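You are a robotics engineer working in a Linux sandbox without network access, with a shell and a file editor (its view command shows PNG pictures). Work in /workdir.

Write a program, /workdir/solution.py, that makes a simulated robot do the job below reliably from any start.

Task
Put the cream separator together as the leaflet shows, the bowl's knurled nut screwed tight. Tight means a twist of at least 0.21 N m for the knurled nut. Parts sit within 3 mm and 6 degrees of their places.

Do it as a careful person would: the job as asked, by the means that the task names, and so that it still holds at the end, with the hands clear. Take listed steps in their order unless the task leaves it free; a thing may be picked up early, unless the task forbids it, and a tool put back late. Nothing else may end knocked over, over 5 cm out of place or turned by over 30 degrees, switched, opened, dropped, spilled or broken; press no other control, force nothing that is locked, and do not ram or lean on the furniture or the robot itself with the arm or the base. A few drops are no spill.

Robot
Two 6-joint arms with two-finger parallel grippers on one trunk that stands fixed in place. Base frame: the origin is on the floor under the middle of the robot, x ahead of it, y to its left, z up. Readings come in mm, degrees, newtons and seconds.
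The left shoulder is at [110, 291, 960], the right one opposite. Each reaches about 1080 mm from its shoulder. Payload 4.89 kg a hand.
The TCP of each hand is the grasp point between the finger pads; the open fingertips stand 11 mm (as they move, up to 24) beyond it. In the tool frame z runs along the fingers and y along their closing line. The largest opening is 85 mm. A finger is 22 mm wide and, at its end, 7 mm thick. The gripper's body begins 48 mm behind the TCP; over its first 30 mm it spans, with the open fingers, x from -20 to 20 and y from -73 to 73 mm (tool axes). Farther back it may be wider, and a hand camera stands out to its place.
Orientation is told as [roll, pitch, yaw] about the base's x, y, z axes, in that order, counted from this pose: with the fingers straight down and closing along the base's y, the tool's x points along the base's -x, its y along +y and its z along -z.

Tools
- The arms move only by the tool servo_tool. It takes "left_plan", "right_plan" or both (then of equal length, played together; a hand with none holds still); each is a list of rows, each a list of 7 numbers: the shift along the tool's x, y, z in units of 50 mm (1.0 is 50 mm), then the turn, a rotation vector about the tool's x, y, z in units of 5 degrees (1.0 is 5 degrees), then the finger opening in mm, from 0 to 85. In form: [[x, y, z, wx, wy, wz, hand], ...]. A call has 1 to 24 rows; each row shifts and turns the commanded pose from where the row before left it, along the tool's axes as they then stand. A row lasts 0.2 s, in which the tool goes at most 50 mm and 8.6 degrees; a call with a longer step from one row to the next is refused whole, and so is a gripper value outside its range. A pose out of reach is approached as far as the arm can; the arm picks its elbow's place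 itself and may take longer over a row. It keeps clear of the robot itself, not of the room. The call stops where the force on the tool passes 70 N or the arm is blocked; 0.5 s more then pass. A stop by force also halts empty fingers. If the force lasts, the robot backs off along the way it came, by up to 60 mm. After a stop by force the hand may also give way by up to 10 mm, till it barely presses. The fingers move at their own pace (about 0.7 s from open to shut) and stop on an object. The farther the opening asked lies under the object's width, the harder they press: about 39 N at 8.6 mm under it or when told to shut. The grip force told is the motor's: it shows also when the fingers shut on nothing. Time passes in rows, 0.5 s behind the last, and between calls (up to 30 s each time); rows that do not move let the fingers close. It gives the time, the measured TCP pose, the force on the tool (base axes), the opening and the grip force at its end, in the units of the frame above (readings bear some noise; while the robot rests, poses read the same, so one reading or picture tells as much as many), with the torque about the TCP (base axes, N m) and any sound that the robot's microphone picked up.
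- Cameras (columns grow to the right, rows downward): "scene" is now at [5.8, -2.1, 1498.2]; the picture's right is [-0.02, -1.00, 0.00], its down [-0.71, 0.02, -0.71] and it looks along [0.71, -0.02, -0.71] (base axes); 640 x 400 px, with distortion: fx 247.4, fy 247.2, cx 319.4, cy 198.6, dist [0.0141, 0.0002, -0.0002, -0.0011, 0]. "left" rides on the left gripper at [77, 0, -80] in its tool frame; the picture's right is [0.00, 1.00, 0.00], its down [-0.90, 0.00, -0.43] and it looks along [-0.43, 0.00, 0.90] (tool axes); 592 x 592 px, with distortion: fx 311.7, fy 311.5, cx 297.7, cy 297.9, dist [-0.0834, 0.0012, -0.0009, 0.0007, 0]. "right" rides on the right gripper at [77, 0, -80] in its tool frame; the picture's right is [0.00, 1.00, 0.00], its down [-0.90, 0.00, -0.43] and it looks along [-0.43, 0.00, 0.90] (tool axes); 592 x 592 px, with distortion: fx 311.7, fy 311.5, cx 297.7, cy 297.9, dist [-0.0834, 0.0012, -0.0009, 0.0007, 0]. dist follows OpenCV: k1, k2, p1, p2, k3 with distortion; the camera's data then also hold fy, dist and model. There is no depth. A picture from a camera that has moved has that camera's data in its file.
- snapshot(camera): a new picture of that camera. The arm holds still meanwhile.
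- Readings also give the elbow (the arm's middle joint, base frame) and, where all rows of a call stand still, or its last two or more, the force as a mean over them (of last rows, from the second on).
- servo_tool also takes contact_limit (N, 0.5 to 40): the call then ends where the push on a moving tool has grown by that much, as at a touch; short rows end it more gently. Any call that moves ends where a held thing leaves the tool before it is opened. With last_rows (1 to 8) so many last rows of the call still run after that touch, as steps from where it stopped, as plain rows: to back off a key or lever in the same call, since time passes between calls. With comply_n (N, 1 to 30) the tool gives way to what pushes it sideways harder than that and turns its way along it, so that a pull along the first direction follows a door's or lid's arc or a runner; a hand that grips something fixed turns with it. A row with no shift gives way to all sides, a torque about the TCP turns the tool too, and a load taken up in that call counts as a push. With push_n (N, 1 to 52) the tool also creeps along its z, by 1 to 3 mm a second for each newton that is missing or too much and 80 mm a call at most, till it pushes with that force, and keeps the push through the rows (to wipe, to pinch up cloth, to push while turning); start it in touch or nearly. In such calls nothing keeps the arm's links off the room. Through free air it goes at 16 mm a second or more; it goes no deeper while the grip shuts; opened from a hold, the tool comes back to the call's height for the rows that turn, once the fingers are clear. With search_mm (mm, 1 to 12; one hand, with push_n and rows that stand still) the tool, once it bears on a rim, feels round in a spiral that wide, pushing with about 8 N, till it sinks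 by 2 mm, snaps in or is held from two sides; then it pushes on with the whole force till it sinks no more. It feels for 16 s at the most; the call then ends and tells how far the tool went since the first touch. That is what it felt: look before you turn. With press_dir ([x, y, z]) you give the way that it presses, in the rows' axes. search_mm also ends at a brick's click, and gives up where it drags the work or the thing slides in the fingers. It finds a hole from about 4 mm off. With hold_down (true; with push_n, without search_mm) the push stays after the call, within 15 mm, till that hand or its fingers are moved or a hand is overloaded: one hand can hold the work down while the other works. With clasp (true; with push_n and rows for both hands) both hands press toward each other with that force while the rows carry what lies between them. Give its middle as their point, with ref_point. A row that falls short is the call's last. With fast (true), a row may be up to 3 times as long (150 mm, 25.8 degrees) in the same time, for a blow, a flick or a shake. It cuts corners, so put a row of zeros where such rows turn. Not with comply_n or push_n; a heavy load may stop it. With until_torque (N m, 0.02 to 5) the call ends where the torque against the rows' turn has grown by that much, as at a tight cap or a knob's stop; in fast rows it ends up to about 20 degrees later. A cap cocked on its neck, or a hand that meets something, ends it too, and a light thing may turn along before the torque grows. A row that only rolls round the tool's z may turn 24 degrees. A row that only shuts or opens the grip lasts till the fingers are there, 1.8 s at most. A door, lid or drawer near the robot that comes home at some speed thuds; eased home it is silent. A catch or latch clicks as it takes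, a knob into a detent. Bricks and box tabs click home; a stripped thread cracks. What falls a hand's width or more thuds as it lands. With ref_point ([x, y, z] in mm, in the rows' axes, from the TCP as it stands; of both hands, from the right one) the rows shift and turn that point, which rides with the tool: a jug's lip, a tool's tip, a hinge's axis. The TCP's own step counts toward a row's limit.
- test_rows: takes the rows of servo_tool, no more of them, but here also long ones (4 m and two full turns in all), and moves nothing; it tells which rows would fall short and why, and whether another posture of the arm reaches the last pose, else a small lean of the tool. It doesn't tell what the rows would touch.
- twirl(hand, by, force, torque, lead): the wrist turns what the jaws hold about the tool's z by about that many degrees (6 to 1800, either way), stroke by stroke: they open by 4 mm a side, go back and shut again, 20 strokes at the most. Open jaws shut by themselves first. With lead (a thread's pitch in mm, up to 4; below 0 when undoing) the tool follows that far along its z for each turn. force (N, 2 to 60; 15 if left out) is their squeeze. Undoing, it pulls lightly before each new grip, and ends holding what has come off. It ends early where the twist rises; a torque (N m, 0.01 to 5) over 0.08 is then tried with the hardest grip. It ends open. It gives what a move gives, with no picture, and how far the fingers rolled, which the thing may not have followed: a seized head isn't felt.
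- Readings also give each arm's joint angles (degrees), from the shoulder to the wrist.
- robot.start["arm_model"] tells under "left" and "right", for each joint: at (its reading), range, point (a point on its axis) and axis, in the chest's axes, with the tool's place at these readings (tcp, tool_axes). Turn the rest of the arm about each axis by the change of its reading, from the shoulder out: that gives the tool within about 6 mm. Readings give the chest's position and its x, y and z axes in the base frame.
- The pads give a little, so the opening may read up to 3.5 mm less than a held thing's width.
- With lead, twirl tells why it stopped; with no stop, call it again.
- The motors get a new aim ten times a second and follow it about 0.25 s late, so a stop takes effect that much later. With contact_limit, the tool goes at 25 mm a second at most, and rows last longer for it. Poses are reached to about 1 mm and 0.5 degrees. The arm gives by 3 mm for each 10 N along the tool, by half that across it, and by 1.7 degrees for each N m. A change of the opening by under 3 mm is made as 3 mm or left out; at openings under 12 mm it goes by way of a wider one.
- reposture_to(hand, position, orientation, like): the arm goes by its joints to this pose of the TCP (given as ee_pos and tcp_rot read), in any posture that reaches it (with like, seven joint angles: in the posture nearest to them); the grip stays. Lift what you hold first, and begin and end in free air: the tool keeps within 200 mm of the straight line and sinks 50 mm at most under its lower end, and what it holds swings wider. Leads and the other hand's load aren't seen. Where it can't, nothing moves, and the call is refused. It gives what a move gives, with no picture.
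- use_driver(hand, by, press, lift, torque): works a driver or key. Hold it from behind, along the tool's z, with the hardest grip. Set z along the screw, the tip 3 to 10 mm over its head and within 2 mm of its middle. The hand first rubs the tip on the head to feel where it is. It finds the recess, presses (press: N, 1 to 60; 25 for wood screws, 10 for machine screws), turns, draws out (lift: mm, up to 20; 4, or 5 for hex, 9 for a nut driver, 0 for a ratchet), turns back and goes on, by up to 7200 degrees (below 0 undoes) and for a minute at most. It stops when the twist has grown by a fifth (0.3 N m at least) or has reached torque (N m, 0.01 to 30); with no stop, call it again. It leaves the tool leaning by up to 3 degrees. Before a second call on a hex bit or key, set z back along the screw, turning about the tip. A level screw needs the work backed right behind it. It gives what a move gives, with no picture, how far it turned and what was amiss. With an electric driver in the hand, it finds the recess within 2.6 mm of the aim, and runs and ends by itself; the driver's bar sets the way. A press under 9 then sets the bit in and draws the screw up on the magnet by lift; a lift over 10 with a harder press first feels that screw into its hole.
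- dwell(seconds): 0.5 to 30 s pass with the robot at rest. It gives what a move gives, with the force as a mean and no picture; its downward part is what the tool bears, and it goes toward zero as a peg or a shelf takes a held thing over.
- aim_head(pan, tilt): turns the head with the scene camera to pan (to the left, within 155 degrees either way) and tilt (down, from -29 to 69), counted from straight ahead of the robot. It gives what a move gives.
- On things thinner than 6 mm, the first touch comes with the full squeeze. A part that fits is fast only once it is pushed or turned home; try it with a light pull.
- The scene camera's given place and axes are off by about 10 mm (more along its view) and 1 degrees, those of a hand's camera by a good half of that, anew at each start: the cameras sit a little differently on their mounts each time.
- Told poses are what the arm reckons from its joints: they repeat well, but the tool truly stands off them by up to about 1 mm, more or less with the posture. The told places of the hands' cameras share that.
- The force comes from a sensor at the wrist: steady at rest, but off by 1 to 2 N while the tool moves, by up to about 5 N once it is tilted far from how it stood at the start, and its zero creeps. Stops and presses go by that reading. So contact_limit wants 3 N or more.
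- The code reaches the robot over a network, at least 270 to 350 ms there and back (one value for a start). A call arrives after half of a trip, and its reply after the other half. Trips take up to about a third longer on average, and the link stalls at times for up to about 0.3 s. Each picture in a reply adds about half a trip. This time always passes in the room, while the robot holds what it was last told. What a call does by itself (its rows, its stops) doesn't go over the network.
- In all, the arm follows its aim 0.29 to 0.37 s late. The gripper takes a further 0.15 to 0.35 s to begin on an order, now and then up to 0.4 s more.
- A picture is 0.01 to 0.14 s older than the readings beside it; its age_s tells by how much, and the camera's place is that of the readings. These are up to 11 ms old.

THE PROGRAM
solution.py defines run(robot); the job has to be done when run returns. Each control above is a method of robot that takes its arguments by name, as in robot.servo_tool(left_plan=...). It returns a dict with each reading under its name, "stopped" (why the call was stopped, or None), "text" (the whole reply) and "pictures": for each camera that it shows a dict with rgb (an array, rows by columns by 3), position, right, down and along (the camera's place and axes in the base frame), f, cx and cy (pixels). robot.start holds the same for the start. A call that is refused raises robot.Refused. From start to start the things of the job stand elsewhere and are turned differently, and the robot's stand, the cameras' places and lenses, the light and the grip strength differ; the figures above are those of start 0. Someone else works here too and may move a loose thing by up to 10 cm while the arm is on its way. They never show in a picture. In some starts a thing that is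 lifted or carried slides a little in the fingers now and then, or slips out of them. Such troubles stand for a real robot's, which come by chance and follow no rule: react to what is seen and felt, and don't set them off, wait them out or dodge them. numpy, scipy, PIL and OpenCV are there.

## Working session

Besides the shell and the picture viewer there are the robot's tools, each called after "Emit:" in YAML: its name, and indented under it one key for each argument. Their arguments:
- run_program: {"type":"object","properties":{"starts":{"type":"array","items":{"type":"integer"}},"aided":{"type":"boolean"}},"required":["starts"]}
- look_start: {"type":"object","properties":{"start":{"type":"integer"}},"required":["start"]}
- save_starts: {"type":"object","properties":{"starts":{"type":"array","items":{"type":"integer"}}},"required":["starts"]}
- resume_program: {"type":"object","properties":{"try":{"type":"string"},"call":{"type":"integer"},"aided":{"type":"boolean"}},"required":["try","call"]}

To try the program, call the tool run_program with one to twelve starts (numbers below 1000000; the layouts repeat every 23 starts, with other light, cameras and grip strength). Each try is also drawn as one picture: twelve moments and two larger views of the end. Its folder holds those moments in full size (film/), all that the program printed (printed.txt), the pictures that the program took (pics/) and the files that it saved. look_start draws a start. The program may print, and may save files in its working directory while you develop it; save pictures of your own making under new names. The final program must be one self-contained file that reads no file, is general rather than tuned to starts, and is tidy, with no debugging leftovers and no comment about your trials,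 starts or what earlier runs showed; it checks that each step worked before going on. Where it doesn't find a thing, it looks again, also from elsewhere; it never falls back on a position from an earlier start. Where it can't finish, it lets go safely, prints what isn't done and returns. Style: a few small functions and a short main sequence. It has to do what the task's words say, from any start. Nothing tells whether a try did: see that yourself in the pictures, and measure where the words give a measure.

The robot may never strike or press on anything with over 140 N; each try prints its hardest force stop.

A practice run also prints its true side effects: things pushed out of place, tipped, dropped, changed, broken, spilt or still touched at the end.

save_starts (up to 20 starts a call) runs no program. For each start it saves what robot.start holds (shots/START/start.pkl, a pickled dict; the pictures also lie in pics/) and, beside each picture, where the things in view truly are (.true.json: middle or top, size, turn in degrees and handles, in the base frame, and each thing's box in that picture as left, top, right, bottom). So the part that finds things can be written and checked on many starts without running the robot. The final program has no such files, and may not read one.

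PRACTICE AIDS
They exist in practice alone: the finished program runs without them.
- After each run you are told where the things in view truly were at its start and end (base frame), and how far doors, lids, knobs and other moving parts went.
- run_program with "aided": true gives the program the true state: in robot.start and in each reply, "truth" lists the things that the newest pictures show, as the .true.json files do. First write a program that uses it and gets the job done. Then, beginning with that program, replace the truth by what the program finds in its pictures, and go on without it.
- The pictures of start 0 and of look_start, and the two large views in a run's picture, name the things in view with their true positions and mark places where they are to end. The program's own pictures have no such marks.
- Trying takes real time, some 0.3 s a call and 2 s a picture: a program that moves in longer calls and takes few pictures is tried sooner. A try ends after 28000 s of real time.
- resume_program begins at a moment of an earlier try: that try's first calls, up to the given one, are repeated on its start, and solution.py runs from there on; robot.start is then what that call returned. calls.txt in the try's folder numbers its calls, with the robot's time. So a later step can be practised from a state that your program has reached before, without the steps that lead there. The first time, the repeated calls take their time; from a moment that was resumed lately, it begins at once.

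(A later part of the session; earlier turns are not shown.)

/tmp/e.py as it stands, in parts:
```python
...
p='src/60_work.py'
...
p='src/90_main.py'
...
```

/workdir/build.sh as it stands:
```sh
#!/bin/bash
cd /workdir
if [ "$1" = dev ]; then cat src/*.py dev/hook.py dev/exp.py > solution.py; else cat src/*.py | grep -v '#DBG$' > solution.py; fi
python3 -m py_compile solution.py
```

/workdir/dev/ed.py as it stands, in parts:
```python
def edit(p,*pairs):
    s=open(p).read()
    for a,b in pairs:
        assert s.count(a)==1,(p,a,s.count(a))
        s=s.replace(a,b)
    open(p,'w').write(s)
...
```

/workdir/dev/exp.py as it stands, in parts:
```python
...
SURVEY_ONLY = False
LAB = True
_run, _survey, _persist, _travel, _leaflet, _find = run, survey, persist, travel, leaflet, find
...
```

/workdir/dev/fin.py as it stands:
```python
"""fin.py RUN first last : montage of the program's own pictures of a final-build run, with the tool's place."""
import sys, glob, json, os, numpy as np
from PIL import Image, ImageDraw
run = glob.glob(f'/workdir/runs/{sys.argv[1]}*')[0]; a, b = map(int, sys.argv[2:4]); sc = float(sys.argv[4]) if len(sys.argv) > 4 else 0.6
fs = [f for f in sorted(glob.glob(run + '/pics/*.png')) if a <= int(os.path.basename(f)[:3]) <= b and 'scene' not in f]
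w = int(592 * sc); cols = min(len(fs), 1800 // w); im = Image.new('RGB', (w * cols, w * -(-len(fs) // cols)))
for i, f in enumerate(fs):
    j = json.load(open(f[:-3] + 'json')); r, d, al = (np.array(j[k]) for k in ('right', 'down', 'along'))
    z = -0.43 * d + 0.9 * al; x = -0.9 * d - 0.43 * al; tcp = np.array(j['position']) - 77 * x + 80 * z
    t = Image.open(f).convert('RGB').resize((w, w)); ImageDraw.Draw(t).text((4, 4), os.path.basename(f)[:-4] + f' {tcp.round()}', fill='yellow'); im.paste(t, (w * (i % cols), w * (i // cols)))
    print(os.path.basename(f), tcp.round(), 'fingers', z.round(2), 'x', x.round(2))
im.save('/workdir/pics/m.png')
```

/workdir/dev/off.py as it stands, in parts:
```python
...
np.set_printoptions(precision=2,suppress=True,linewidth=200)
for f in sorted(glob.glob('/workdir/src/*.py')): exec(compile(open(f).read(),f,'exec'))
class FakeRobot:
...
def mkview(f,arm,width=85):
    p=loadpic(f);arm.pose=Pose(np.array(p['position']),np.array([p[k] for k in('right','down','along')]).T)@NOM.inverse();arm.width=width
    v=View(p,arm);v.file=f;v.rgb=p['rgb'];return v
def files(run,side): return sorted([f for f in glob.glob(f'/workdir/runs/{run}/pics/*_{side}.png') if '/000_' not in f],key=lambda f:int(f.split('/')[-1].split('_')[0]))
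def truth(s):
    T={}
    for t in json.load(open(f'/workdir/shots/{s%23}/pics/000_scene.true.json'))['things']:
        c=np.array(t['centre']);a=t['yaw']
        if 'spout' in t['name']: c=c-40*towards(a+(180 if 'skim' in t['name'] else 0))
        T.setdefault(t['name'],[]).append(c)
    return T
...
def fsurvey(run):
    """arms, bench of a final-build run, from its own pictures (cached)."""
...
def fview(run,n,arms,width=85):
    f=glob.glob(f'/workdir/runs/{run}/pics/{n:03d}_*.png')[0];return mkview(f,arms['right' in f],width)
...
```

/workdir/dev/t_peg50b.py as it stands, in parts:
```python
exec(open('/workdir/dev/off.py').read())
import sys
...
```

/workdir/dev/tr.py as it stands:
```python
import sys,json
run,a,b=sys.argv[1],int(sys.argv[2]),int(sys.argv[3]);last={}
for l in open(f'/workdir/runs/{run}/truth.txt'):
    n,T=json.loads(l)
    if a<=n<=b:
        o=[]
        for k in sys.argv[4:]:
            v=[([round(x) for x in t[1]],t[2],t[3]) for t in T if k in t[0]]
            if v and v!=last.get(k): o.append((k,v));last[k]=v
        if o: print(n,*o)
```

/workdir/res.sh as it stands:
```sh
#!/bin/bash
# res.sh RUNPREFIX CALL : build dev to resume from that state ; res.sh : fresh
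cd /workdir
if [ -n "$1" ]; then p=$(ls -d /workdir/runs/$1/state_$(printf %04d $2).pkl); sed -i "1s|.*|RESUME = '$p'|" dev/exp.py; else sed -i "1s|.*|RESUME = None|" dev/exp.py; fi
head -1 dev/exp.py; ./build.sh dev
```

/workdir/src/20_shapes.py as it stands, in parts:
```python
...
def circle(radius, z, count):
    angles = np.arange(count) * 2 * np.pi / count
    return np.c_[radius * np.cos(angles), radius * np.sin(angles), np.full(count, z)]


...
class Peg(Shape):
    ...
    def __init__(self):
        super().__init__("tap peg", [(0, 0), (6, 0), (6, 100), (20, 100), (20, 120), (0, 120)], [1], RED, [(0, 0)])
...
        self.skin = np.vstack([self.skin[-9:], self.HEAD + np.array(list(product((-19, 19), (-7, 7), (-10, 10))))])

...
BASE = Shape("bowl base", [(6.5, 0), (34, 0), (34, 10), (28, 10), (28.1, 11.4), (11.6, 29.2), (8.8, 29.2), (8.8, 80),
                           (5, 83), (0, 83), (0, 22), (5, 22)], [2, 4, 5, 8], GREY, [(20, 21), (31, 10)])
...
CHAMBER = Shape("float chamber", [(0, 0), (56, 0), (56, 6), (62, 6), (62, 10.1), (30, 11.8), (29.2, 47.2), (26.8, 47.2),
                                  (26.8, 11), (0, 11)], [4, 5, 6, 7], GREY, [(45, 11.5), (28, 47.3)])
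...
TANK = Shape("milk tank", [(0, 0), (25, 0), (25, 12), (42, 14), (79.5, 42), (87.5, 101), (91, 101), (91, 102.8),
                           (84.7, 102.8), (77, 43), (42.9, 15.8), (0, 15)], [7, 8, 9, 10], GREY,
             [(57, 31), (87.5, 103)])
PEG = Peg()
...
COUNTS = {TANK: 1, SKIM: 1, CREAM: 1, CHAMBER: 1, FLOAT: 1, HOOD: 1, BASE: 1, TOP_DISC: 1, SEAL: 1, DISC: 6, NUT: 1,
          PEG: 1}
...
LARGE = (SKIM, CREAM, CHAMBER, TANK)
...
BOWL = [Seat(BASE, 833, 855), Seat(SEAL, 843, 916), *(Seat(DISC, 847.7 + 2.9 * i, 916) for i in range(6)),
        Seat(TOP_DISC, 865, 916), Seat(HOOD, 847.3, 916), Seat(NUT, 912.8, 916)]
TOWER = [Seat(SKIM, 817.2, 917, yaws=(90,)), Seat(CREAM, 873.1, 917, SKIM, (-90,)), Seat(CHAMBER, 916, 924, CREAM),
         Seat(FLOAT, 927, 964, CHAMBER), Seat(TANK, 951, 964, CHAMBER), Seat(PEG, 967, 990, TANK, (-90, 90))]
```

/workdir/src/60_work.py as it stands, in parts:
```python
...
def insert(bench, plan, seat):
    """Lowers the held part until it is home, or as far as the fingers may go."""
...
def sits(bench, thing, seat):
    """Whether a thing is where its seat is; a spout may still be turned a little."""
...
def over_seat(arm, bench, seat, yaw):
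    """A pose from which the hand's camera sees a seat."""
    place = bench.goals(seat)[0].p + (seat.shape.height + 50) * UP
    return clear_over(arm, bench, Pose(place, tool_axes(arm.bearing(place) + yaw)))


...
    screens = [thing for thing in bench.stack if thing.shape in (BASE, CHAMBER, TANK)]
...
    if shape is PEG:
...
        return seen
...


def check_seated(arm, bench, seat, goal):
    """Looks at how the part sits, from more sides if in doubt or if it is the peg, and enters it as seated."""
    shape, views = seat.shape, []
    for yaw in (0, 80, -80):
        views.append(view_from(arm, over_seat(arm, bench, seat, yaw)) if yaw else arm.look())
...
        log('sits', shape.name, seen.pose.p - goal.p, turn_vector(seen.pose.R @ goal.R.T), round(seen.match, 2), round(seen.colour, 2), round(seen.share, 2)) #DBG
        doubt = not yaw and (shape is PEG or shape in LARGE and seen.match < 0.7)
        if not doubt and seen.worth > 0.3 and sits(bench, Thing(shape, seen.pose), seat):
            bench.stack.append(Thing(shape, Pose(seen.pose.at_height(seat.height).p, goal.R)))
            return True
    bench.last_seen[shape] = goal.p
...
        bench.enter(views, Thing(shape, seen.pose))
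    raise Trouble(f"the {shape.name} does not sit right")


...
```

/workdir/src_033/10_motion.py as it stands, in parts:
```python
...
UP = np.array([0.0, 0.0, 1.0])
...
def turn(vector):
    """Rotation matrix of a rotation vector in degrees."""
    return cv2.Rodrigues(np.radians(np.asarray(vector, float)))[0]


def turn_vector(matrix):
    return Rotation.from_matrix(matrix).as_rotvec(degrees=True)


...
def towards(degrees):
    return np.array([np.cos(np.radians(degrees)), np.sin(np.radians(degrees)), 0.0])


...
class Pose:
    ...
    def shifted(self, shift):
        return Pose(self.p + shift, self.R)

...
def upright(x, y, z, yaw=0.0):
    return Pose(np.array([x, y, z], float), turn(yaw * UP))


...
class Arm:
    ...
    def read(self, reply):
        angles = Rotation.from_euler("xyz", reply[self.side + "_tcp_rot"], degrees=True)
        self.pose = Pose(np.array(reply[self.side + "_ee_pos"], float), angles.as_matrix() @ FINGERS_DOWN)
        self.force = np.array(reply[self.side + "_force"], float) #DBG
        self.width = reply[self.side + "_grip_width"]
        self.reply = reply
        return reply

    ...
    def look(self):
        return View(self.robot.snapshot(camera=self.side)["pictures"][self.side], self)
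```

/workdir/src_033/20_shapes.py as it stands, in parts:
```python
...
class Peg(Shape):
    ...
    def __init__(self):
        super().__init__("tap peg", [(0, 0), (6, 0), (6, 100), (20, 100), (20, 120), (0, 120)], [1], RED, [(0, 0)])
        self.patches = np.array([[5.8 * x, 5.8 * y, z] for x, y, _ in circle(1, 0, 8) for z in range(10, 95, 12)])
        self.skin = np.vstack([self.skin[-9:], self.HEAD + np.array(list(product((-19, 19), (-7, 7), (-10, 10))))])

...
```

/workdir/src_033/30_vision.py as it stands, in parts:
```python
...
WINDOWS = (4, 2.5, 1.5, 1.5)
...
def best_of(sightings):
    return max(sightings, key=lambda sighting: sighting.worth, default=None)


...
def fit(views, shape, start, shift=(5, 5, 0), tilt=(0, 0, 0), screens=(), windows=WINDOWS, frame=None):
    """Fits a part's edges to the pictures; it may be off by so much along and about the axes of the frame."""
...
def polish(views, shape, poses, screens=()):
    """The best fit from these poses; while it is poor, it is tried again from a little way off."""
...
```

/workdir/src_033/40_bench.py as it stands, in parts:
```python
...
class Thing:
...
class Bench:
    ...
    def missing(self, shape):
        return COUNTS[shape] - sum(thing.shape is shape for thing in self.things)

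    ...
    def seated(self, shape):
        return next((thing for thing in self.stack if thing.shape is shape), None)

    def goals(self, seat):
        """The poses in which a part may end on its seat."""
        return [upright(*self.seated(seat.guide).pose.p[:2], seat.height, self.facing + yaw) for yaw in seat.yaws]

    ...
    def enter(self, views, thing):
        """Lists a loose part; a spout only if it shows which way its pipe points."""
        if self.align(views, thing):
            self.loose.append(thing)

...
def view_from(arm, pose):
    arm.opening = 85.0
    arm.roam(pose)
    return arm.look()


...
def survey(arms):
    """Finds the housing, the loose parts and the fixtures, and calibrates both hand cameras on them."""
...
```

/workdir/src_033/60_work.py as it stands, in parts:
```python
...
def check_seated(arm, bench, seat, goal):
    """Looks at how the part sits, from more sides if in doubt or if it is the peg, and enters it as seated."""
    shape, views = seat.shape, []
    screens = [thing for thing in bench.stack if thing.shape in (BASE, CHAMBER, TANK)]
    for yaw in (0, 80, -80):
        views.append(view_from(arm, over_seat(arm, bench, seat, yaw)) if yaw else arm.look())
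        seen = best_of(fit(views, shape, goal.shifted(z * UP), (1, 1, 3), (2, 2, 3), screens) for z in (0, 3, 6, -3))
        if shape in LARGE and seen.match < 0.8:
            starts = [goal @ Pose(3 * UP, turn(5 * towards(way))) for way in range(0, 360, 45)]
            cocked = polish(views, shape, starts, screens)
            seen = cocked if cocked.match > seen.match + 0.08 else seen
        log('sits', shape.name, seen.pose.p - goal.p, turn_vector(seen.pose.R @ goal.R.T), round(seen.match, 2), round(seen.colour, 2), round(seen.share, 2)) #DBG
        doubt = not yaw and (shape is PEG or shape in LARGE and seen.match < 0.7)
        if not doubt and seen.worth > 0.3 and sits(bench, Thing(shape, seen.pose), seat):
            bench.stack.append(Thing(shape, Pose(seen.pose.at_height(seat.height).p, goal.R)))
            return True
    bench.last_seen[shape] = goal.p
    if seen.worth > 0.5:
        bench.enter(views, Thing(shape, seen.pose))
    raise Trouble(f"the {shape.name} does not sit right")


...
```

```bash
cd /workdir && cat > /tmp/e1.py <<'EOF'
import sys; sys.path.insert(0,'/workdir/dev')
from ed import edit
edit('/workdir/src/20_shapes.py',
('''        self.patches = np.array([[5.8 * x, 5.8 * y, z] for x, y, _ in circle(1, 0, 8) for z in range(10, 95, 12)])
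''','''        girth = [(-7.1, 106), (-7.1, 114), (-3, 119.9), (3, 119.9), (7.1, 114), (7.1, 106)]
        self.patches = np.vstack([*(circle(5.8, z, 8) for z in range(10, 95, 12)),
                                  [(x, y, z) for x in range(-12, 13, 4) for y, z in girth]])
'''))
edit('/workdir/src/60_work.py',
('''def check_seated(arm, bench, seat, goal):
    """Looks at how the part sits, from more sides if in doubt or if it is the peg, and enters it as seated."""
    shape, views = seat.shape, []
    screens = [thing for thing in bench.stack if thing.shape in (BASE, CHAMBER, TANK)]
    for yaw in (0, 80, -80):
        views.append(view_from(arm, over_seat(arm, bench, seat, yaw)) if yaw else arm.look())
        seen = best_of(fit(views, shape, goal.shifted(z * UP), (1, 1, 3), (2, 2, 3), screens) for z in (0, 3, 6, -3))
        if shape in LARGE and seen.match < 0.8:
            starts = [goal @ Pose(3 * UP, turn(5 * towards(way))) for way in range(0, 360, 45)]
            cocked = polish(views, shape, starts, screens)
            seen = cocked if cocked.match > seen.match + 0.08 else seen
''','''def sight_seated(views, bench, shape, goal):
    """The best sighting of a part on its seat; a large one may be cocked there, and the peg may lean."""
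    screens = [thing for thing in bench.stack if thing.shape in (BASE, CHAMBER, TANK)]
    windows = (16, 8, *WINDOWS) if shape is PEG else WINDOWS
    starts = [goal.shifted(z * UP) for z in (0, 3, 6, -3)]
    if shape is PEG:
        starts += [goal @ Pose(0 * UP, turn(3 * towards(way))) for way in range(0, 360, 90)]
    seen = best_of(fit(views, shape, start, (1, 1, 3), (2, 2, 3), screens, windows) for start in starts)
    if shape not in LARGE or seen.match >= 0.8:
        return seen
    cocked = polish(views, shape, [goal @ Pose(3 * UP, turn(5 * towards(way))) for way in range(0, 360, 45)], screens)
    return cocked if cocked.match > seen.match + 0.08 else seen


def check_seated(arm, bench, seat, goal):
    """Looks at how the part sits, from more sides if in doubt or if it is the peg, and enters it as seated."""
    shape, views = seat.shape, []
    for yaw in (0, 80, -80):
        views.append(view_from(arm, over_seat(arm, bench, seat, yaw)) if yaw else arm.look())
        seen = sight_seated(views, bench, shape, goal)
'''),
('''    if seen.worth > 0.5:
        bench.enter(views, Thing(shape, seen.pose))''','''    if seen.worth > (0.35 if shape is PEG else 0.5):
        bench.enter(views, Thing(shape, seen.pose))'''))
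EOF
python3 /tmp/e1.py && cat > dev/t_peg50c.py <<'EOF'
exec(open('/workdir/dev/off.py').read())
CASES={50:[(515,517,519),(555,559,561),(595,599,601)],46:[(508,510)],47:[(478,480)],48:[(495,497)],49:[(573,575)],51:[(515,517)],52:[(597,599)],53:[(542,544)],54:[(507,509)]}
def one(s):
    run=f'033_start{s}';arms,bench=fsurvey(run);out=[]
    for seat in BOWL+TOWER[:5]: bench.stack.append(Thing(seat.shape,bench.goals(seat)[0]))
    t=fit([fview(run,CASES[s][0][1],arms)],TANK,bench.seated(TANK).pose,(2,2,0));bench.stack[-1].pose=t.pose;seat=TOWER[5];goal=bench.goals(seat)[0]
    for ns in CASES[s]:
        views=[]
        for n in ns:
            views.append(fview(run,n,arms));t0=time.time();seen=sight_seated(views,bench,PEG,goal)
            out.append(f'{s} {n} {seen.pose.p-goal.p} {turn_vector(seen.pose.R@goal.R.T)} m{seen.match:.2f} c{seen.colour:.2f} w{seen.worth:.2f} {sits(bench,Thing(PEG,seen.pose),seat)} {time.time()-t0:.1f}s')
    return '\n'.join(out)
from multiprocessing import Pool
with Pool(2) as p:
    for o in p.imap(one,CASES): print(o,flush=True)
EOF
time OMP_NUM_THREADS=1 python3 dev/t_peg50c.py
```

```text
50 515 [-0.12  0.11 -0.4 ] [-0.26 -1.17  0.92] m0.70 c0.75 w0.70 True 0.4s
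50 517 [ 0.85 -0.19  0.73] [-0.65 -3.29 -0.6 ] m0.67 c0.73 w0.67 False 0.8s
50 519 [ 0.62 -0.22  0.56] [-0.67 -2.94 -0.34] m0.58 c0.58 w0.48 False 1.3s
50 555 [0.67 0.38 0.07] [-0.79 -2.71 -0.46] m0.68 c0.75 w0.68 False 0.4s
50 559 [0.51 0.34 0.07] [-0.84 -2.6   0.03] m0.65 c0.66 w0.61 False 0.8s
50 561 [ 0.41  0.44 -0.03] [-0.76 -2.59 -0.08] m0.61 c0.65 w0.57 False 1.2s
50 595 [ 0.58  0.49 -0.79] [-0.97 -2.32 -0.27] m0.64 c0.78 w0.64 False 0.4s
50 599 [0.65 0.66 0.15] [-0.74 -2.59  0.01] m0.66 c0.69 w0.65 False 0.8s
50 601 [0.6  0.68 0.11] [-0.71 -2.59 -0.  ] m0.61 c0.66 w0.58 False 1.1s
46 508 [ 0.41  0.46 -0.56] [0.34 0.28 0.77] m0.72 c0.75 w0.72 True 0.4s
46 510 [-0.32  0.36 -0.12] [0.21 0.14 1.33] m0.59 c0.60 w0.51 True 0.8s
47 478 [-0.13  0.23 -0.3 ] [-0.04  0.16 -0.01] m0.73 c0.76 w0.73 True 0.4s
47 480 [-0.23  0.27 -0.1 ] [ 0.02 -0.07 -0.75] m0.70 c0.85 w0.70 True 0.8s
48 495 [-0.08  0.45 -0.85] [0.26 0.31 0.44] m0.73 c0.78 w0.73 True 0.4s
48 497 [-0.07  0.31 -0.41] [ 0.11 -0.19  0.12] m0.76 c0.76 w0.76 True 0.8s
49 573 [ 0.04  0.43 -1.53] [0.5  0.51 0.78] m0.71 c0.76 w0.71 True 0.4s
49 575 [ 0.63  0.24 -1.41] [0.34 0.07 0.01] m0.66 c0.74 w0.66 True 0.8s
51 515 [-0.23  0.42 -0.84] [ 0.06 -0.29 -0.52] m0.70 c0.78 w0.70 True 0.4s
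51 517 [ 0.38  0.22 -1.31] [-0.12 -0.02 -0.59] m0.73 c0.80 w0.73 True 0.8s
52 597 [ 0.18 -0.42 -0.72] [-0.26  0.61 -0.63] m0.72 c0.74 w0.72 True 0.4s
52 599 [ 0.65 -0.15 -0.23] [-0.02 -0.43 -1.09] m0.66 c0.77 w0.66 True 0.9s
53 542 [ 0.07  0.35 -0.98] [0.37 0.67 0.25] m0.73 c0.81 w0.73 True 0.4s
53 544 [ 0.65  0.18 -0.59] [ 0.18 -0.17 -0.05] m0.70 c0.80 w0.70 True 0.8s
54 507 [ 0.    0.23 -0.63] [0.29 0.34 0.33] m0.71 c0.74 w0.71 True 0.4s
54 509 [ 1.97  0.08 -0.31] [ 0.17 -1.03  0.  ] m0.70 c0.77 w0.70 True 0.9s
real	0m12.894s
user	0m21.168s
sys	0m0.763s
```

```bash
cd /workdir && cat > dev/mkstate50.py <<'EOF'
exec(open('/workdir/dev/off.py').read())
run='033_start50'
for call in (442,464):
    arms,bench=fsurvey(run)
    for seat in BOWL+TOWER[:5]: bench.stack.append(Thing(seat.shape,bench.goals(seat)[0]))
    bench.stack[-1].pose=upright(751.2,-50.75,951)
    bench.loose=[t for t in bench.loose if t.shape is PEG and call==442];bench.shaken=False
    if call==464: bench.last_seen[PEG]=np.array([751.2,-50.75,967])
    for a in arms: a.opening=85.0
    class P(pickle.Pickler):
        def persistent_id(s,o):
            if o is FakeRobot: return ('robot',)
            if isinstance(o,Shape): return ('shape',o.name)
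            if isinstance(o,type) and globals().get(o.__name__) is o and o.__module__==Pose.__module__: return ('class',o.__name__)
    with open(f'/workdir/runs/{run}/state_{call:04d}.pkl','wb') as f: P(f).dump((arms,bench,22))
    print(bench.loose and bench.loose[0].middle)
EOF
python3 dev/mkstate50.py; sed -i 's/^LAB = True/LAB = False/' dev/exp.py; ./res.sh 033_start50 442
```

```text
[712.51 465.3  746.68]
[]
RESUME = '/workdir/runs/033_start50/state_0442.pkl'
```

Emit:
resume_program:
  try: "033_start50"
  call: 442
  aided: true

```text
start 50: the program ran to its end; ended at 1346 s after 61 calls; force stops 0; side effects: none; picture: runs/034_start50/film.png
truly, at the start (base frame, mm): bowl base middle [689.0, 389.0, 781.0], turned 112.0 degrees; rubber seal middle [813.0, 190.0, 766.0], turned -93.0 degrees; cone disc middle [639.0, 115.0, 771.0], turned -93.0 degrees; cone disc middle [644.0, 200.0, 771.0], turned -93.0 degrees; cone disc middle [649.0, 285.0, 771.0], turned -93.0 degrees; cone disc middle [724.0, 111.0, 771.0], turned -93.0 degrees; cone disc middle [728.0, 195.0, 771.0], turned -93.0 degrees; cone disc middle [733.0, 280.0, 771.0], turned -93.0 degrees; necked top disc middle [808.0, 106.0, 778.0], turned -93.0 degrees; bowl hood middle [918.0, 285.0, 768.0], turned -167.0 degrees; skim milk spout middle [722.0, -225.0, 777.0], turned -179.0 degrees; cream spout middle [1028.0, -259.0, 765.0], turned -10.0 degrees; float chamber middle [693.0, -477.0, 763.0], turned 169.0 degrees; float middle [882.0, -127.0, 756.0], turned 158.0 degrees; milk tank middle [924.0, -538.0, 791.0], turned -144.0 degrees; tap peg middle [713.0, 466.0, 747.0], turned 120.0 degrees
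truly, at the end (base frame, mm): skim milk spout middle [751.0, -11.0, 854.0], turned -90.0 degrees; cream spout middle [751.0, -91.0, 898.0], turned -91.0 degrees; float chamber middle [751.0, -51.0, 939.0], turned -151.0 degrees; milk tank middle [751.0, -51.0, 1002.0], turned -114.0 degrees; tap peg middle [752.0, -51.0, 1027.0], turned 90.0 degrees
Mishap: the tap peg does not sit right
The separator is put together.
```

```bash
cd /workdir && cut -c1-230 runs/034_start50/log.txt | head -100; python3 dev/tr.py 034_start50 440 510 "milk tank" "tap peg" 2>&1 | head -30
```

```text
MODE tower
plan tap peg left 89 29.49515512957964 [12.  0.  0.] -> -29.999991672210285 [12. -0. -0.] [664.74 455.   746.06] 89 cost 12 11.5
  #443 servo r t1189.1 [498.5, -480.2, 1098.3] [0.0, -0.3, 0.0] F[0.2, -0.4, 1.2] M[0.09, -0.02, -0.01] w85.1 g0.0   
  #444 servo l t1194.5 [727.2, 468.8, 825.0] [11.9, 0.1, 29.6] F[-1.3, -1.4, -0.3] M[0.19, -0.16, -0.06] w84.7 g0.1   
  #445 servo l t1196.7 [728.0, 468.6, 809.4] [11.9, 0.1, 29.5] F[-0.9, -1.2, -0.3] M[0.16, -0.11, -0.06] w84.7 g0.0 {'contact_limit': 10}  
  #446 snap left
spot tap peg [664.44 454.81 746.06] [ 4.15 19.05  0.  ] 0.96 0.98 0.96
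plan tap peg left 89 -29.348840159061403 [ 0. 35.  0.] -> 0.055456216082454546 [  0.   -54.41  -0.  ] [751.2  -50.75 967.  ] 0 cost 16 37.4
  #447 servo l t1201.8 [767.1, 397.4, 820.5] [0.3, 35.2, -29.4] F[-1.2, -1.2, 0.0] M[0.11, -0.11, -0.17] w84.7 g0.0   
  #448 servo l t1203.7 [767.6, 396.8, 807.3] [-0.2, 34.9, -29.7] F[-1.0, -1.5, 0.0] M[0.14, -0.1, -0.18] w84.7 g0.1 {'contact_limit': 10}  
  #449 snap left
spot tap peg [663.95 454.9  746.06] [-0.49  0.09  0.  ] 0.97 0.87 1.0
  #450 servo l t1206.2 [767.6, 396.7, 807.4] [-0.2, 34.9, -29.7] F[-1.0, -1.4, 0.1] M[0.12, -0.1, -0.16] w47.9 g0.1   
  #451 servo l t1209.7 [767.0, 396.5, 765.5] [-0.3, 35.0, -29.2] F[-1.0, -1.2, 0.1] M[0.09, -0.11, -0.16] w47.9 g0.0 {'contact_limit': 5}  
  #452 servo l t1211.7 [767.0, 396.3, 765.7] [0.3, 35.2, -28.9] F[-0.9, -1.9, 0.7] M[0.12, -0.05, -0.15] w38.0 g36.6   
  #453 servo l t1214.0 [767.0, 396.5, 795.6] [0.3, 35.2, -28.8] F[-1.0, -1.6, -1.0] M[0.17, -0.06, -0.21] w38.0 g36.6   
  #454 snap left
hold tap peg [0.77 0.99 0.13] [ 0.12 -0.05 -0.41] 0.95 0.67 0.92
  #455 servo l t1220.5 [742.2, 95.2, 1102.5] [-0.8, -25.7, -8.8] F[0.2, 0.0, -1.0] M[-0.02, -0.07, -0.01] w38.0 g36.3   
  #456 servo l t1223.4 [729.8, -48.0, 1195.0] [-2.0, -54.5, 1.8] F[1.3, 0.3, -0.4] M[-0.06, 0.02, -0.03] w38.0 g36.7   
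  #457 servo l t1228.0 [732.7, -50.8, 1118.8] [-1.1, -54.0, 1.1] F[1.3, -0.3, 0.0] M[-0.01, 0.07, 0.06] w38.0 g36.7 {'contact_limit': 10}  
  #458 snap left
hold tap peg [-0.03 -0.24  0.19] [-0.2   0.34  0.05] 0.95 0.46 0.92
  guide milk tank [ 0.71 -0.15  0.  ] 0.46 0.95
  #459 servo l t1230.2 [733.0, -49.5, 1112.6] [-1.2, -54.5, 1.1] F[1.2, 0.0, 0.1] M[-0.02, 0.07, 0.02] w38.0 g37.1 {'contact_limit': 8}  
  #460 servo l t1231.5 [732.0, -50.6, 1112.4] [-1.2, -54.5, 1.1] F[1.4, -0.1, 0.2] M[-0.02, 0.09, 0.02] w38.0 g36.4 {'contact_limit': 8}  
  #461 servo l t1236.6 [732.7, -50.9, 1086.2] [-1.1, -54.6, 1.1] F[1.6, 0.1, 0.9] M[0.0, 0.05, 0.02] w38.0 g36.7 {'contact_limit': 4} stopped in row 21 (left hand): the force on the tool changed by as much as was asked; the comman
put tap peg [751.79 -51.15 967.96] over seat 0.9 short -4 [1.6 0.1 0.9]
  #462 servo l t1238.5 [732.7, -50.9, 1086.2] [-1.2, -54.6, 1.1] F[1.4, 0.1, 0.3] M[-0.03, 0.07, 0.0] w47.9 g0.0   
  #463 servo l t1240.7 [732.4, -50.8, 1120.5] [-1.1, -54.6, 1.1] F[1.2, 0.0, -0.7] M[-0.03, -0.07, 0.0] w47.9 g0.1   
  #464 servo l t1242.0 [733.1, -50.8, 1150.4] [-1.1, -54.6, 0.6] F[1.5, 0.2, -0.5] M[-0.05, -0.02, -0.01] w84.7 g0.1   
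  #465 servo l t1243.5 [732.9, -50.8, 1150.6] [-1.1, -54.6, 0.6] F[1.6, 0.1, -0.5] M[-0.05, -0.01, -0.02] w84.7 g0.0   
  #466 snap left
sits tap peg [ 0.34 -0.23  0.41] [-0.53  3.31  0.61] 0.75 0.69 1.0
  #467 servo l t1247.9 [722.0, -30.6, 1137.3] [0.1, -0.2, 46.1] F[-0.5, -0.4, -0.6] M[0.08, -0.08, -0.01] w84.7 g0.0   
  #468 snap left
sits tap peg [ 0.78 -0.32  0.73] [-0.68  2.15 -0.24] 0.68 0.71 1.0
  #469 servo l t1255.0 [721.6, -31.0, 1137.2] [0.1, -0.3, -114.4] F[-0.8, -0.3, -0.8] M[0.03, -0.12, 0.0] w84.7 g0.0   
  #470 snap left
sits tap peg [ 0.11 -0.29  0.76] [-0.65  2.59 -0.14] 0.58 0.59 1.0
MISHAP the tap peg does not sit right
  #471 servo l t1258.2 [721.6, -31.0, 1137.2] [0.1, -0.2, -114.4] F[-0.9, -0.3, -0.9] M[0.04, -0.14, 0.01] w84.7 g0.0   
  #472 servo r t1259.7 [499.2, -479.6, 1098.2] [0.0, -0.3, 0.0] F[0.1, -0.7, 0.9] M[0.12, -0.04, 0.01] w85.1 g0.0   
  #473 servo l t1264.4 [500.1, 475.5, 1138.0] [0.1, 0.2, -0.1] F[-0.7, -0.4, -0.3] M[0.05, -0.11, -0.02] w84.7 g0.3   
  #474 servo r t1268.8 [749.6, -49.8, 1118.9] [0.2, 0.0, 28.0] F[0.1, -1.1, 0.8] M[0.16, -0.05, -0.02] w85.1 g0.1   
  #475 snap right
sits milk tank [-0.4   0.17  0.35] [-0.09 -0.04  0.96] 0.78 0.91 0.92
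plan tap peg right 3 0.08982088931235666 [ -0.68 -27.41  -0.  ] -> 0.05542039704164381 [  0. -30.   0.] [750.8  -50.58 967.  ] 0 cost 10 37.4
  #476 servo r t1273.8 [749.1, -50.3, 1142.2] [-1.0, -27.5, 0.7] F[0.9, 0.6, 1.1] M[-0.05, 0.16, -0.08] w85.1 g0.1   
  #477 servo r t1275.9 [749.2, -50.4, 1142.1] [-1.1, -27.5, 0.7] F[0.6, 0.5, 0.9] M[-0.04, 0.1, -0.07] w47.1 g0.0   
  #478 servo r t1280.0 [749.6, -49.9, 1090.8] [-0.5, -27.5, 0.0] F[0.2, 0.8, 1.6] M[-0.09, 0.08, -0.09] w47.1 g0.1 {'contact_limit': 5}  
  #479 servo r t1282.0 [749.5, -49.8, 1091.0] [-0.5, -27.5, 0.0] F[-0.1, 0.9, 1.9] M[-0.11, 0.06, -0.1] w38.0 g36.8   
  #480 servo r t1284.3 [750.1, -49.0, 1120.2] [-0.5, -27.5, 0.0] F[0.3, 0.3, 0.8] M[-0.04, 0.07, -0.04] w38.0 g36.9   
  #481 servo r t1286.4 [743.4, -50.8, 1197.6] [0.1, -29.8, -0.2] F[0.5, 0.2, 1.2] M[-0.01, 0.12, -0.04] w38.0 g36.7   
  #482 servo r t1290.9 [743.3, -51.0, 1122.9] [0.1, -30.3, -0.2] F[0.3, 0.8, 1.0] M[-0.1, 0.1, -0.09] w38.0 g36.8 {'contact_limit': 10}  
  #483 snap right
hold tap peg [ 0.03  0.1  -0.87] [ 0.22  0.33 -0.09] 0.83 0.69 0.9
  guide milk tank [-0.03  0.01  0.  ] 0.86 0.92
  #484 servo r t1293.1 [743.4, -50.8, 1117.7] [0.1, -30.3, 0.3] F[0.2, 0.9, 1.9] M[-0.1, 0.14, -0.08] w38.0 g36.7 {'contact_limit': 8}  
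  #485 servo r t1294.4 [742.4, -50.7, 1117.7] [0.1, -30.3, -0.2] F[0.4, 0.7, 1.6] M[-0.06, 0.15, -0.07] w38.0 g37.0 {'contact_limit': 8}  
  #486 servo r t1299.8 [743.1, -50.6, 1090.6] [0.1, -30.8, -0.1] F[0.6, 0.4, 1.9] M[-0.03, 0.1, -0.05] w38.0 g36.6 {'contact_limit': 4} stopped in row 23 (right hand): the force on the tool changed by as much as was asked; the com
put tap peg [752.04 -50.32 966.79] over seat -0.3 short -4 [0.6 0.4 1.9]
  #487 servo r t1301.7 [743.1, -50.7, 1090.6] [0.1, -30.8, -0.2] F[0.6, 0.5, 1.5] M[-0.04, 0.16, -0.06] w47.5 g0.1   
  #488 servo r t1303.7 [742.8, -50.7, 1114.0] [0.1, -30.8, -0.1] F[0.2, 0.4, 1.3] M[-0.06, 0.08, -0.09] w47.5 g0.0   
  #489 servo r t1305.6 [743.0, -50.7, 1143.3] [0.1, -30.8, -0.1] F[0.7, 0.7, 0.9] M[-0.1, 0.13, -0.09] w85.1 g0.2   
  #490 servo r t1307.1 [743.0, -50.7, 1143.3] [0.1, -30.8, -0.1] F[0.8, 0.6, 1.0] M[-0.1, 0.15, -0.07] w85.1 g0.0   
  #491 snap right
sits tap peg [ 0.16  0.11 -0.01] [ 0.07  0.05 -0.34] 0.7 0.71 1.0
  #492 servo r t1312.7 [751.6, -50.4, 1137.3] [-0.2, -0.2, 108.1] F[0.0, -0.6, 0.8] M[0.11, -0.04, 0.0] w85.1 g0.0   
  #493 snap right
sits tap peg [-0.17  0.11 -0.18] [ 0.07  0.32 -0.11] 0.66 0.55 1.0
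  #494 servo r t1318.7 [499.1, -480.1, 1140.3] [-0.5, 0.0, -0.1] F[0.2, -0.2, 0.6] M[0.05, -0.02, -0.03] w85.1 g0.1   
  #495 servo l t1324.5 [721.0, 135.7, 964.1] [-0.2, -17.7, -79.5] F[-0.3, 1.1, -0.6] M[-0.21, -0.08, 0.02] w84.7 g0.1   
  #496 servo l t1326.2 [749.6, 91.0, 956.6] [-0.1, -19.8, -90.1] F[-0.1, 1.2, -1.1] M[-0.24, -0.04, 0.02] w84.7 g0.1   
  #497 servo l t1328.1 [749.5, 91.3, 942.3] [-0.1, -20.3, -90.0] F[-0.1, 0.8, -0.8] M[-0.17, -0.05, 0.04] w84.7 g0.1 {'contact_limit': 10}  
  #498 snap left
  pipe skim milk spout 90.1 by -0.5 0.91
  #499 servo l t1334.0 [498.2, 474.6, 1099.6] [-0.1, -0.3, 0.2] F[-0.5, -0.6, -0.7] M[0.08, -0.07, -0.01] w84.7 g0.0   
  #500 servo r t1338.3 [749.9, -190.7, 979.3] [0.2, -20.2, 89.9] F[-0.5, -0.6, 0.6] M[0.06, -0.14, -0.04] w85.1 g0.1   
  #501 servo r t1339.9 [750.5, -191.7, 973.8] [-0.3, -20.1, 90.6] F[-0.3, 0.1, 0.4] M[-0.02, -0.1, -0.02] w85.1 g0.0 {'contact_limit': 10}  
  #502 snap right
  pipe cream spout -89.9 by -0.3 0.82
=== build_up tap peg state at call 502
  #503 servo r t1345.6 [498.4, -479.0, 1100.9] [0.0, 0.1, -0.4] F[0.5, 0.0, 0.6] M[0.01, 0.04, 0.0] w85.1 g0.0   
446 ('milk tank', [([751, -51, 1002], 0, -114.0)]) ('tap peg', [([717, 425, 747], 89, 61.0)])
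454 ('tap peg', [([716, 425, 776], 89, 60.0)])
458 ('tap peg', [([751, -51, 1060], 0, 90.0)])
466 ('tap peg', [([754, -50, 1027], 3, 90.0)])
483 ('tap peg', [([751, -51, 1059], 0, 90.0)])
491 ('tap peg', [([752, -51, 1027], 0, 90.0)])
```

```bash
cd /workdir && sed -i 's/^LAB = False/LAB = True/' dev/exp.py && ./build.sh && python3 dev/lint.py && rm -f /tmp/fs_0*.pkl && cat > dev/t_sur2.py <<'EOF'
exec(open('/workdir/dev/off.py').read())
def one(run):
    s=int(run.split('start')[1])
    try: arms,bench=fsurvey(run)
    except Exception as e: return f'{run} {e!r}'
    T=truth(s);pegs=[t for t in bench.loose if t.shape is PEG]
    return f"{run} loose {len(bench.loose)} peg {[ (t.middle-T['tap peg'][0]).round(1).tolist() for t in pegs]} missing {[s.name for s in COUNTS if bench.missing(s)]}"
from multiprocessing import Pool
with Pool(2) as p:
    for o in p.imap(one,[f'033_start{s}' for s in range(45,55)]+[f'026_start{s}' for s in range(35,45)]): print(o,flush=True)
EOF
time OMP_NUM_THREADS=1 OPENBLAS_NUM_THREADS=1 python3 dev/t_sur2.py
```

```text
unused globals {'AllRound', 'run'}
unused methods set() unused attrs set()
long [] lines 2091
big [('hunt', 24), ('survey', 24), ('screw_nut', 25), ('__init__', 23)]
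033_start45 loose 16 peg [] missing ['tap peg']
033_start46 loose 17 peg [[0.2, -0.3, -0.3]] missing []
033_start47 loose 17 peg [[-0.5, -0.8, -0.3]] missing []
033_start48 loose 17 peg [[-0.4, -1.3, -0.3]] missing []
033_start49 loose 17 peg [[-1.6, -0.8, -0.3]] missing []
033_start50 loose 17 peg [[-0.5, -0.7, -0.3]] missing []
033_start51 loose 17 peg [[-0.3, -0.7, -0.3]] missing []
033_start52 loose 17 peg [[0.4, -1.8, -3.3]] missing []
033_start53 loose 17 peg [[-0.9, -0.6, -0.3]] missing []
033_start54 loose 17 peg [[0.4, -0.1, -0.3]] missing []
026_start35 loose 17 peg [[0.2, -0.8, -0.3]] missing []
026_start36 loose 17 peg [[-0.9, 0.5, -0.3]] missing []
026_start37 loose 17 peg [[1.5, 0.4, -9.3]] missing []
026_start38 loose 17 peg [[-1.1, 0.5, -2.3]] missing []
026_start39 loose 17 peg [[0.2, 0.2, -0.3]] missing []
026_start40 loose 17 peg [[1.1, -0.5, -3.3]] missing []
Still running in the background as job /tmp/bash_jobs.1000/2cae9d2bbfcb (pid 8589).
```

```bash
cd /workdir && sleep 100; cat /tmp/bash_jobs.1000/2cae9d2bbfcb/stdout | tail -5; cat > dev/t_45.py <<'EOF'
import sys
src=open('/workdir/dev/off.py').read().replace('/workdir/src/*.py',f'/workdir/{sys.argv[1]}/*.py')
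exec(src)
G=globals();run='033_start45'
F=iter(sorted(files(run,'left')+files(run,'right'),key=lambda f:int(f.split('/')[-1].split('_')[0])));arms=[Arm(FakeRobot,s) for s in('left','right')]
G['view_from']=lambda arm,pose: mkview(next(F),arm);G['park']=lambda *a:None;Arm.roam=lambda *a:None
def log(*a):
    if 'tap peg' in a: print(sys.argv[1],*a)
bench=survey(arms);print(sys.argv[1],[s.name for s in COUNTS if bench.missing(s)])
EOF
export OMP_NUM_THREADS=1 OPENBLAS_NUM_THREADS=1; python3 dev/t_45.py src & python3 dev/t_45.py src_033; wait; python3 dev/fin.py 033_start45 1 70 0.4 | head -40
```

```text
026_start40 loose 17 peg [[1.1, -0.5, -3.3]] missing []
026_start41 loose 17 peg [[-1.6, -0.8, -0.3]] missing []
026_start42 loose 17 peg [[0.5, 1.1, -0.3]] missing []
026_start43 loose 17 peg [[-0.6, -1.7, -0.3]] missing []
026_start44 loose 17 peg [[0.0, -1.7, -0.3]] missing []
003_left.png [ 630.  320. 1089.] fingers [-0.  0. -1.] x [-1.  0.  0.]
006_left.png [ 630.  441. 1089.] fingers [-0.  0. -1.] x [-1.  0.  0.]
009_left.png [ 850.  400. 1089.] fingers [ 0.34 -0.   -0.94] x [-0.94 -0.   -0.34]
011_left.png [ 760.  100. 1089.] fingers [ 0.08  0.   -0.99] x [-0.99  0.   -0.08]
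014_left.png [747.  -6. 989.] fingers [-0.01  0.   -1.  ] x [-0.85  0.53  0.01]
016_left.png [747.  -7. 919.] fingers [-0.  0. -1.] x [0.67 0.74 0.  ]
019_left.png [746.  -7. 919.] fingers [-0.  0. -1.] x [-0.85  0.53  0.  ]
021_left.png [747.  -7. 919.] fingers [ 0. -0. -1.] x [-0.37 -0.93  0.  ]
027_right.png [ 629. -439. 1089.] fingers [-0.  0. -1.] x [-1.  0.  0.]
029_right.png [ 848. -400. 1090.] fingers [ 0.33 -0.   -0.94] x [-0.94  0.   -0.33]
032_right.png [ 759. -100. 1090.] fingers [ 0.09  0.   -0.99] x [-0.99 -0.   -0.09]
034_right.png [741.  -5. 990.] fingers [-0.01 -0.   -1.  ] x [-0.85 -0.52  0.01]
037_right.png [741.  -5. 921.] fingers [-0.  0. -1.] x [-0.36  0.93  0.01]
039_right.png [741.  -5. 920.] fingers [-0.  0. -1.] x [-0.86 -0.51  0.  ]
042_right.png [741.  -5. 921.] fingers [-0. -0. -1.] x [ 0.66 -0.75 -0.  ]
048_left.png [ 659.  470. 1059.] fingers [-0.01  0.   -1.  ] x [-1.   -0.    0.01]
050_left.png [ 878.  430. 1060.] fingers [ 0.34  0.   -0.94] x [-0.94 -0.   -0.34]
053_left.png [ 788.  130. 1058.] fingers [ 0.09  0.   -0.99] x [-0.99  0.   -0.09]
057_right.png [ 658. -411. 1060.] fingers [-0.01  0.   -1.  ] x [-1.    0.    0.01]
059_right.png [ 877. -370. 1061.] fingers [ 0.34  0.   -0.94] x [-0.94 -0.   -0.34]
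061_right.png [ 786.  -70. 1059.] fingers [ 0.09  0.   -0.99] x [-0.99 -0.01 -0.09]
068_left.png [895.  86. 922.] fingers [-0.06 -0.25 -0.96] x [ 0.2   0.94 -0.26]
070_left.png [915.  48. 922.] fingers [ 0.26 -0.01 -0.96] x [-0.96  0.04 -0.26]Traceback (most recent call last):
  File "/workdir/dev/t_45.py", line 9, in <module>
    bench=survey(arms);print(sys.argv[1],[s.name for s in COUNTS if bench.missing(s)])
  File "/workdir/src_033/40_bench.py", line 385, in survey
    bench.take_stock(wide + close[::4])
    ~~~~~~~~~~~~~~~~^^^^^^^^^^^^^^^^^^^
  File "/workdir/src_033/40_bench.py", line 234, in take_stock
    log('  stock', shape.name, thing.middle, round(worth, 2)) if worth > 0.3 else None #DBG
    ~~~^^^^^^^^^^^^^^^^^^^^^^^^^^^^^^^^^^^^^^^^^^^^^^^^^^^^^^
  File "/workdir/dev/t_45.py", line 8, in log
    if 'tap peg' in a: print(sys.argv[1],*a)
       ^^^^^^^^^^^^^^
ValueError: The truth value of an array with more than one element is ambiguous. Use a.any() or a.all()
Traceback (most recent call last):
  File "/workdir/dev/t_45.py", line 9, in <module>
    bench=survey(arms);print(sys.argv[1],[s.name for s in COUNTS if bench.missing(s)])
  File "/workdir/src/40_bench.py", line 385, in survey
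    bench.take_stock(wide + close[::4])
    ~~~~~~~~~~~~~~~~^^^^^^^^^^^^^^^^^^^
  File "/workdir/src/40_bench.py", line 234, in take_stock
    log('  stock', shape.name, thing.middle, round(worth, 2)) if worth > 0.3 else None #DBG
    ~~~^^^^^^^^^^^^^^^^^^^^^^^^^^^^^^^^^^^^^^^^^^^^^^^^^^^^^^
  File "/workdir/dev/t_45.py", line 8, in log
    if 'tap peg' in a: print(sys.argv[1],*a)
       ^^^^^^^^^^^^^^
ValueError: The truth value of an array with more than one element is ambiguous. Use a.any() or a.all()
```

```bash
cd /workdir && ./build.sh && rm -rf src_035 && cp -r src src_035 && cp solution.py solution_035.py && grep -c "DBG" solution.py; diff solution_033.py solution.py
```

```text
0
320c320,322
<         self.patches = np.array([[5.8 * x, 5.8 * y, z] for x, y, _ in circle(1, 0, 8) for z in range(10, 95, 12)])
---
>         girth = [(-7.1, 106), (-7.1, 114), (-3, 119.9), (3, 119.9), (7.1, 114), (7.1, 106)]
>         self.patches = np.vstack([*(circle(5.8, z, 8) for z in range(10, 95, 12)),
>                                   [(x, y, z) for x in range(-12, 13, 4) for y, z in girth]])
1726a1729,1742
> def sight_seated(views, bench, shape, goal):
>     """The best sighting of a part on its seat; a large one may be cocked there, and the peg may lean."""
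>     screens = [thing for thing in bench.stack if thing.shape in (BASE, CHAMBER, TANK)]
>     windows = (16, 8, *WINDOWS) if shape is PEG else WINDOWS
>     starts = [goal.shifted(z * UP) for z in (0, 3, 6, -3)]
>     if shape is PEG:
>         starts += [goal @ Pose(0 * UP, turn(3 * towards(way))) for way in range(0, 360, 90)]
>     seen = best_of(fit(views, shape, start, (1, 1, 3), (2, 2, 3), screens, windows) for start in starts)
>     if shape not in LARGE or seen.match >= 0.8:
>         return seen
>     cocked = polish(views, shape, [goal @ Pose(3 * UP, turn(5 * towards(way))) for way in range(0, 360, 45)], screens)
>     return cocked if cocked.match > seen.match + 0.08 else seen
> 
> 
1730d1745
<     screens = [thing for thing in bench.stack if thing.shape in (BASE, CHAMBER, TANK)]
1733,1737c1748
<         seen = best_of(fit(views, shape, goal.shifted(z * UP), (1, 1, 3), (2, 2, 3), screens) for z in (0, 3, 6, -3))
<         if shape in LARGE and seen.match < 0.8:
<             starts = [goal @ Pose(3 * UP, turn(5 * towards(way))) for way in range(0, 360, 45)]
<             cocked = polish(views, shape, starts, screens)
<             seen = cocked if cocked.match > seen.match + 0.08 else seen
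---
>         seen = sight_seated(views, bench, shape, goal)
1743c1754
<     if seen.worth > 0.5:
---
>     if seen.worth > (0.35 if shape is PEG else 0.5):
```

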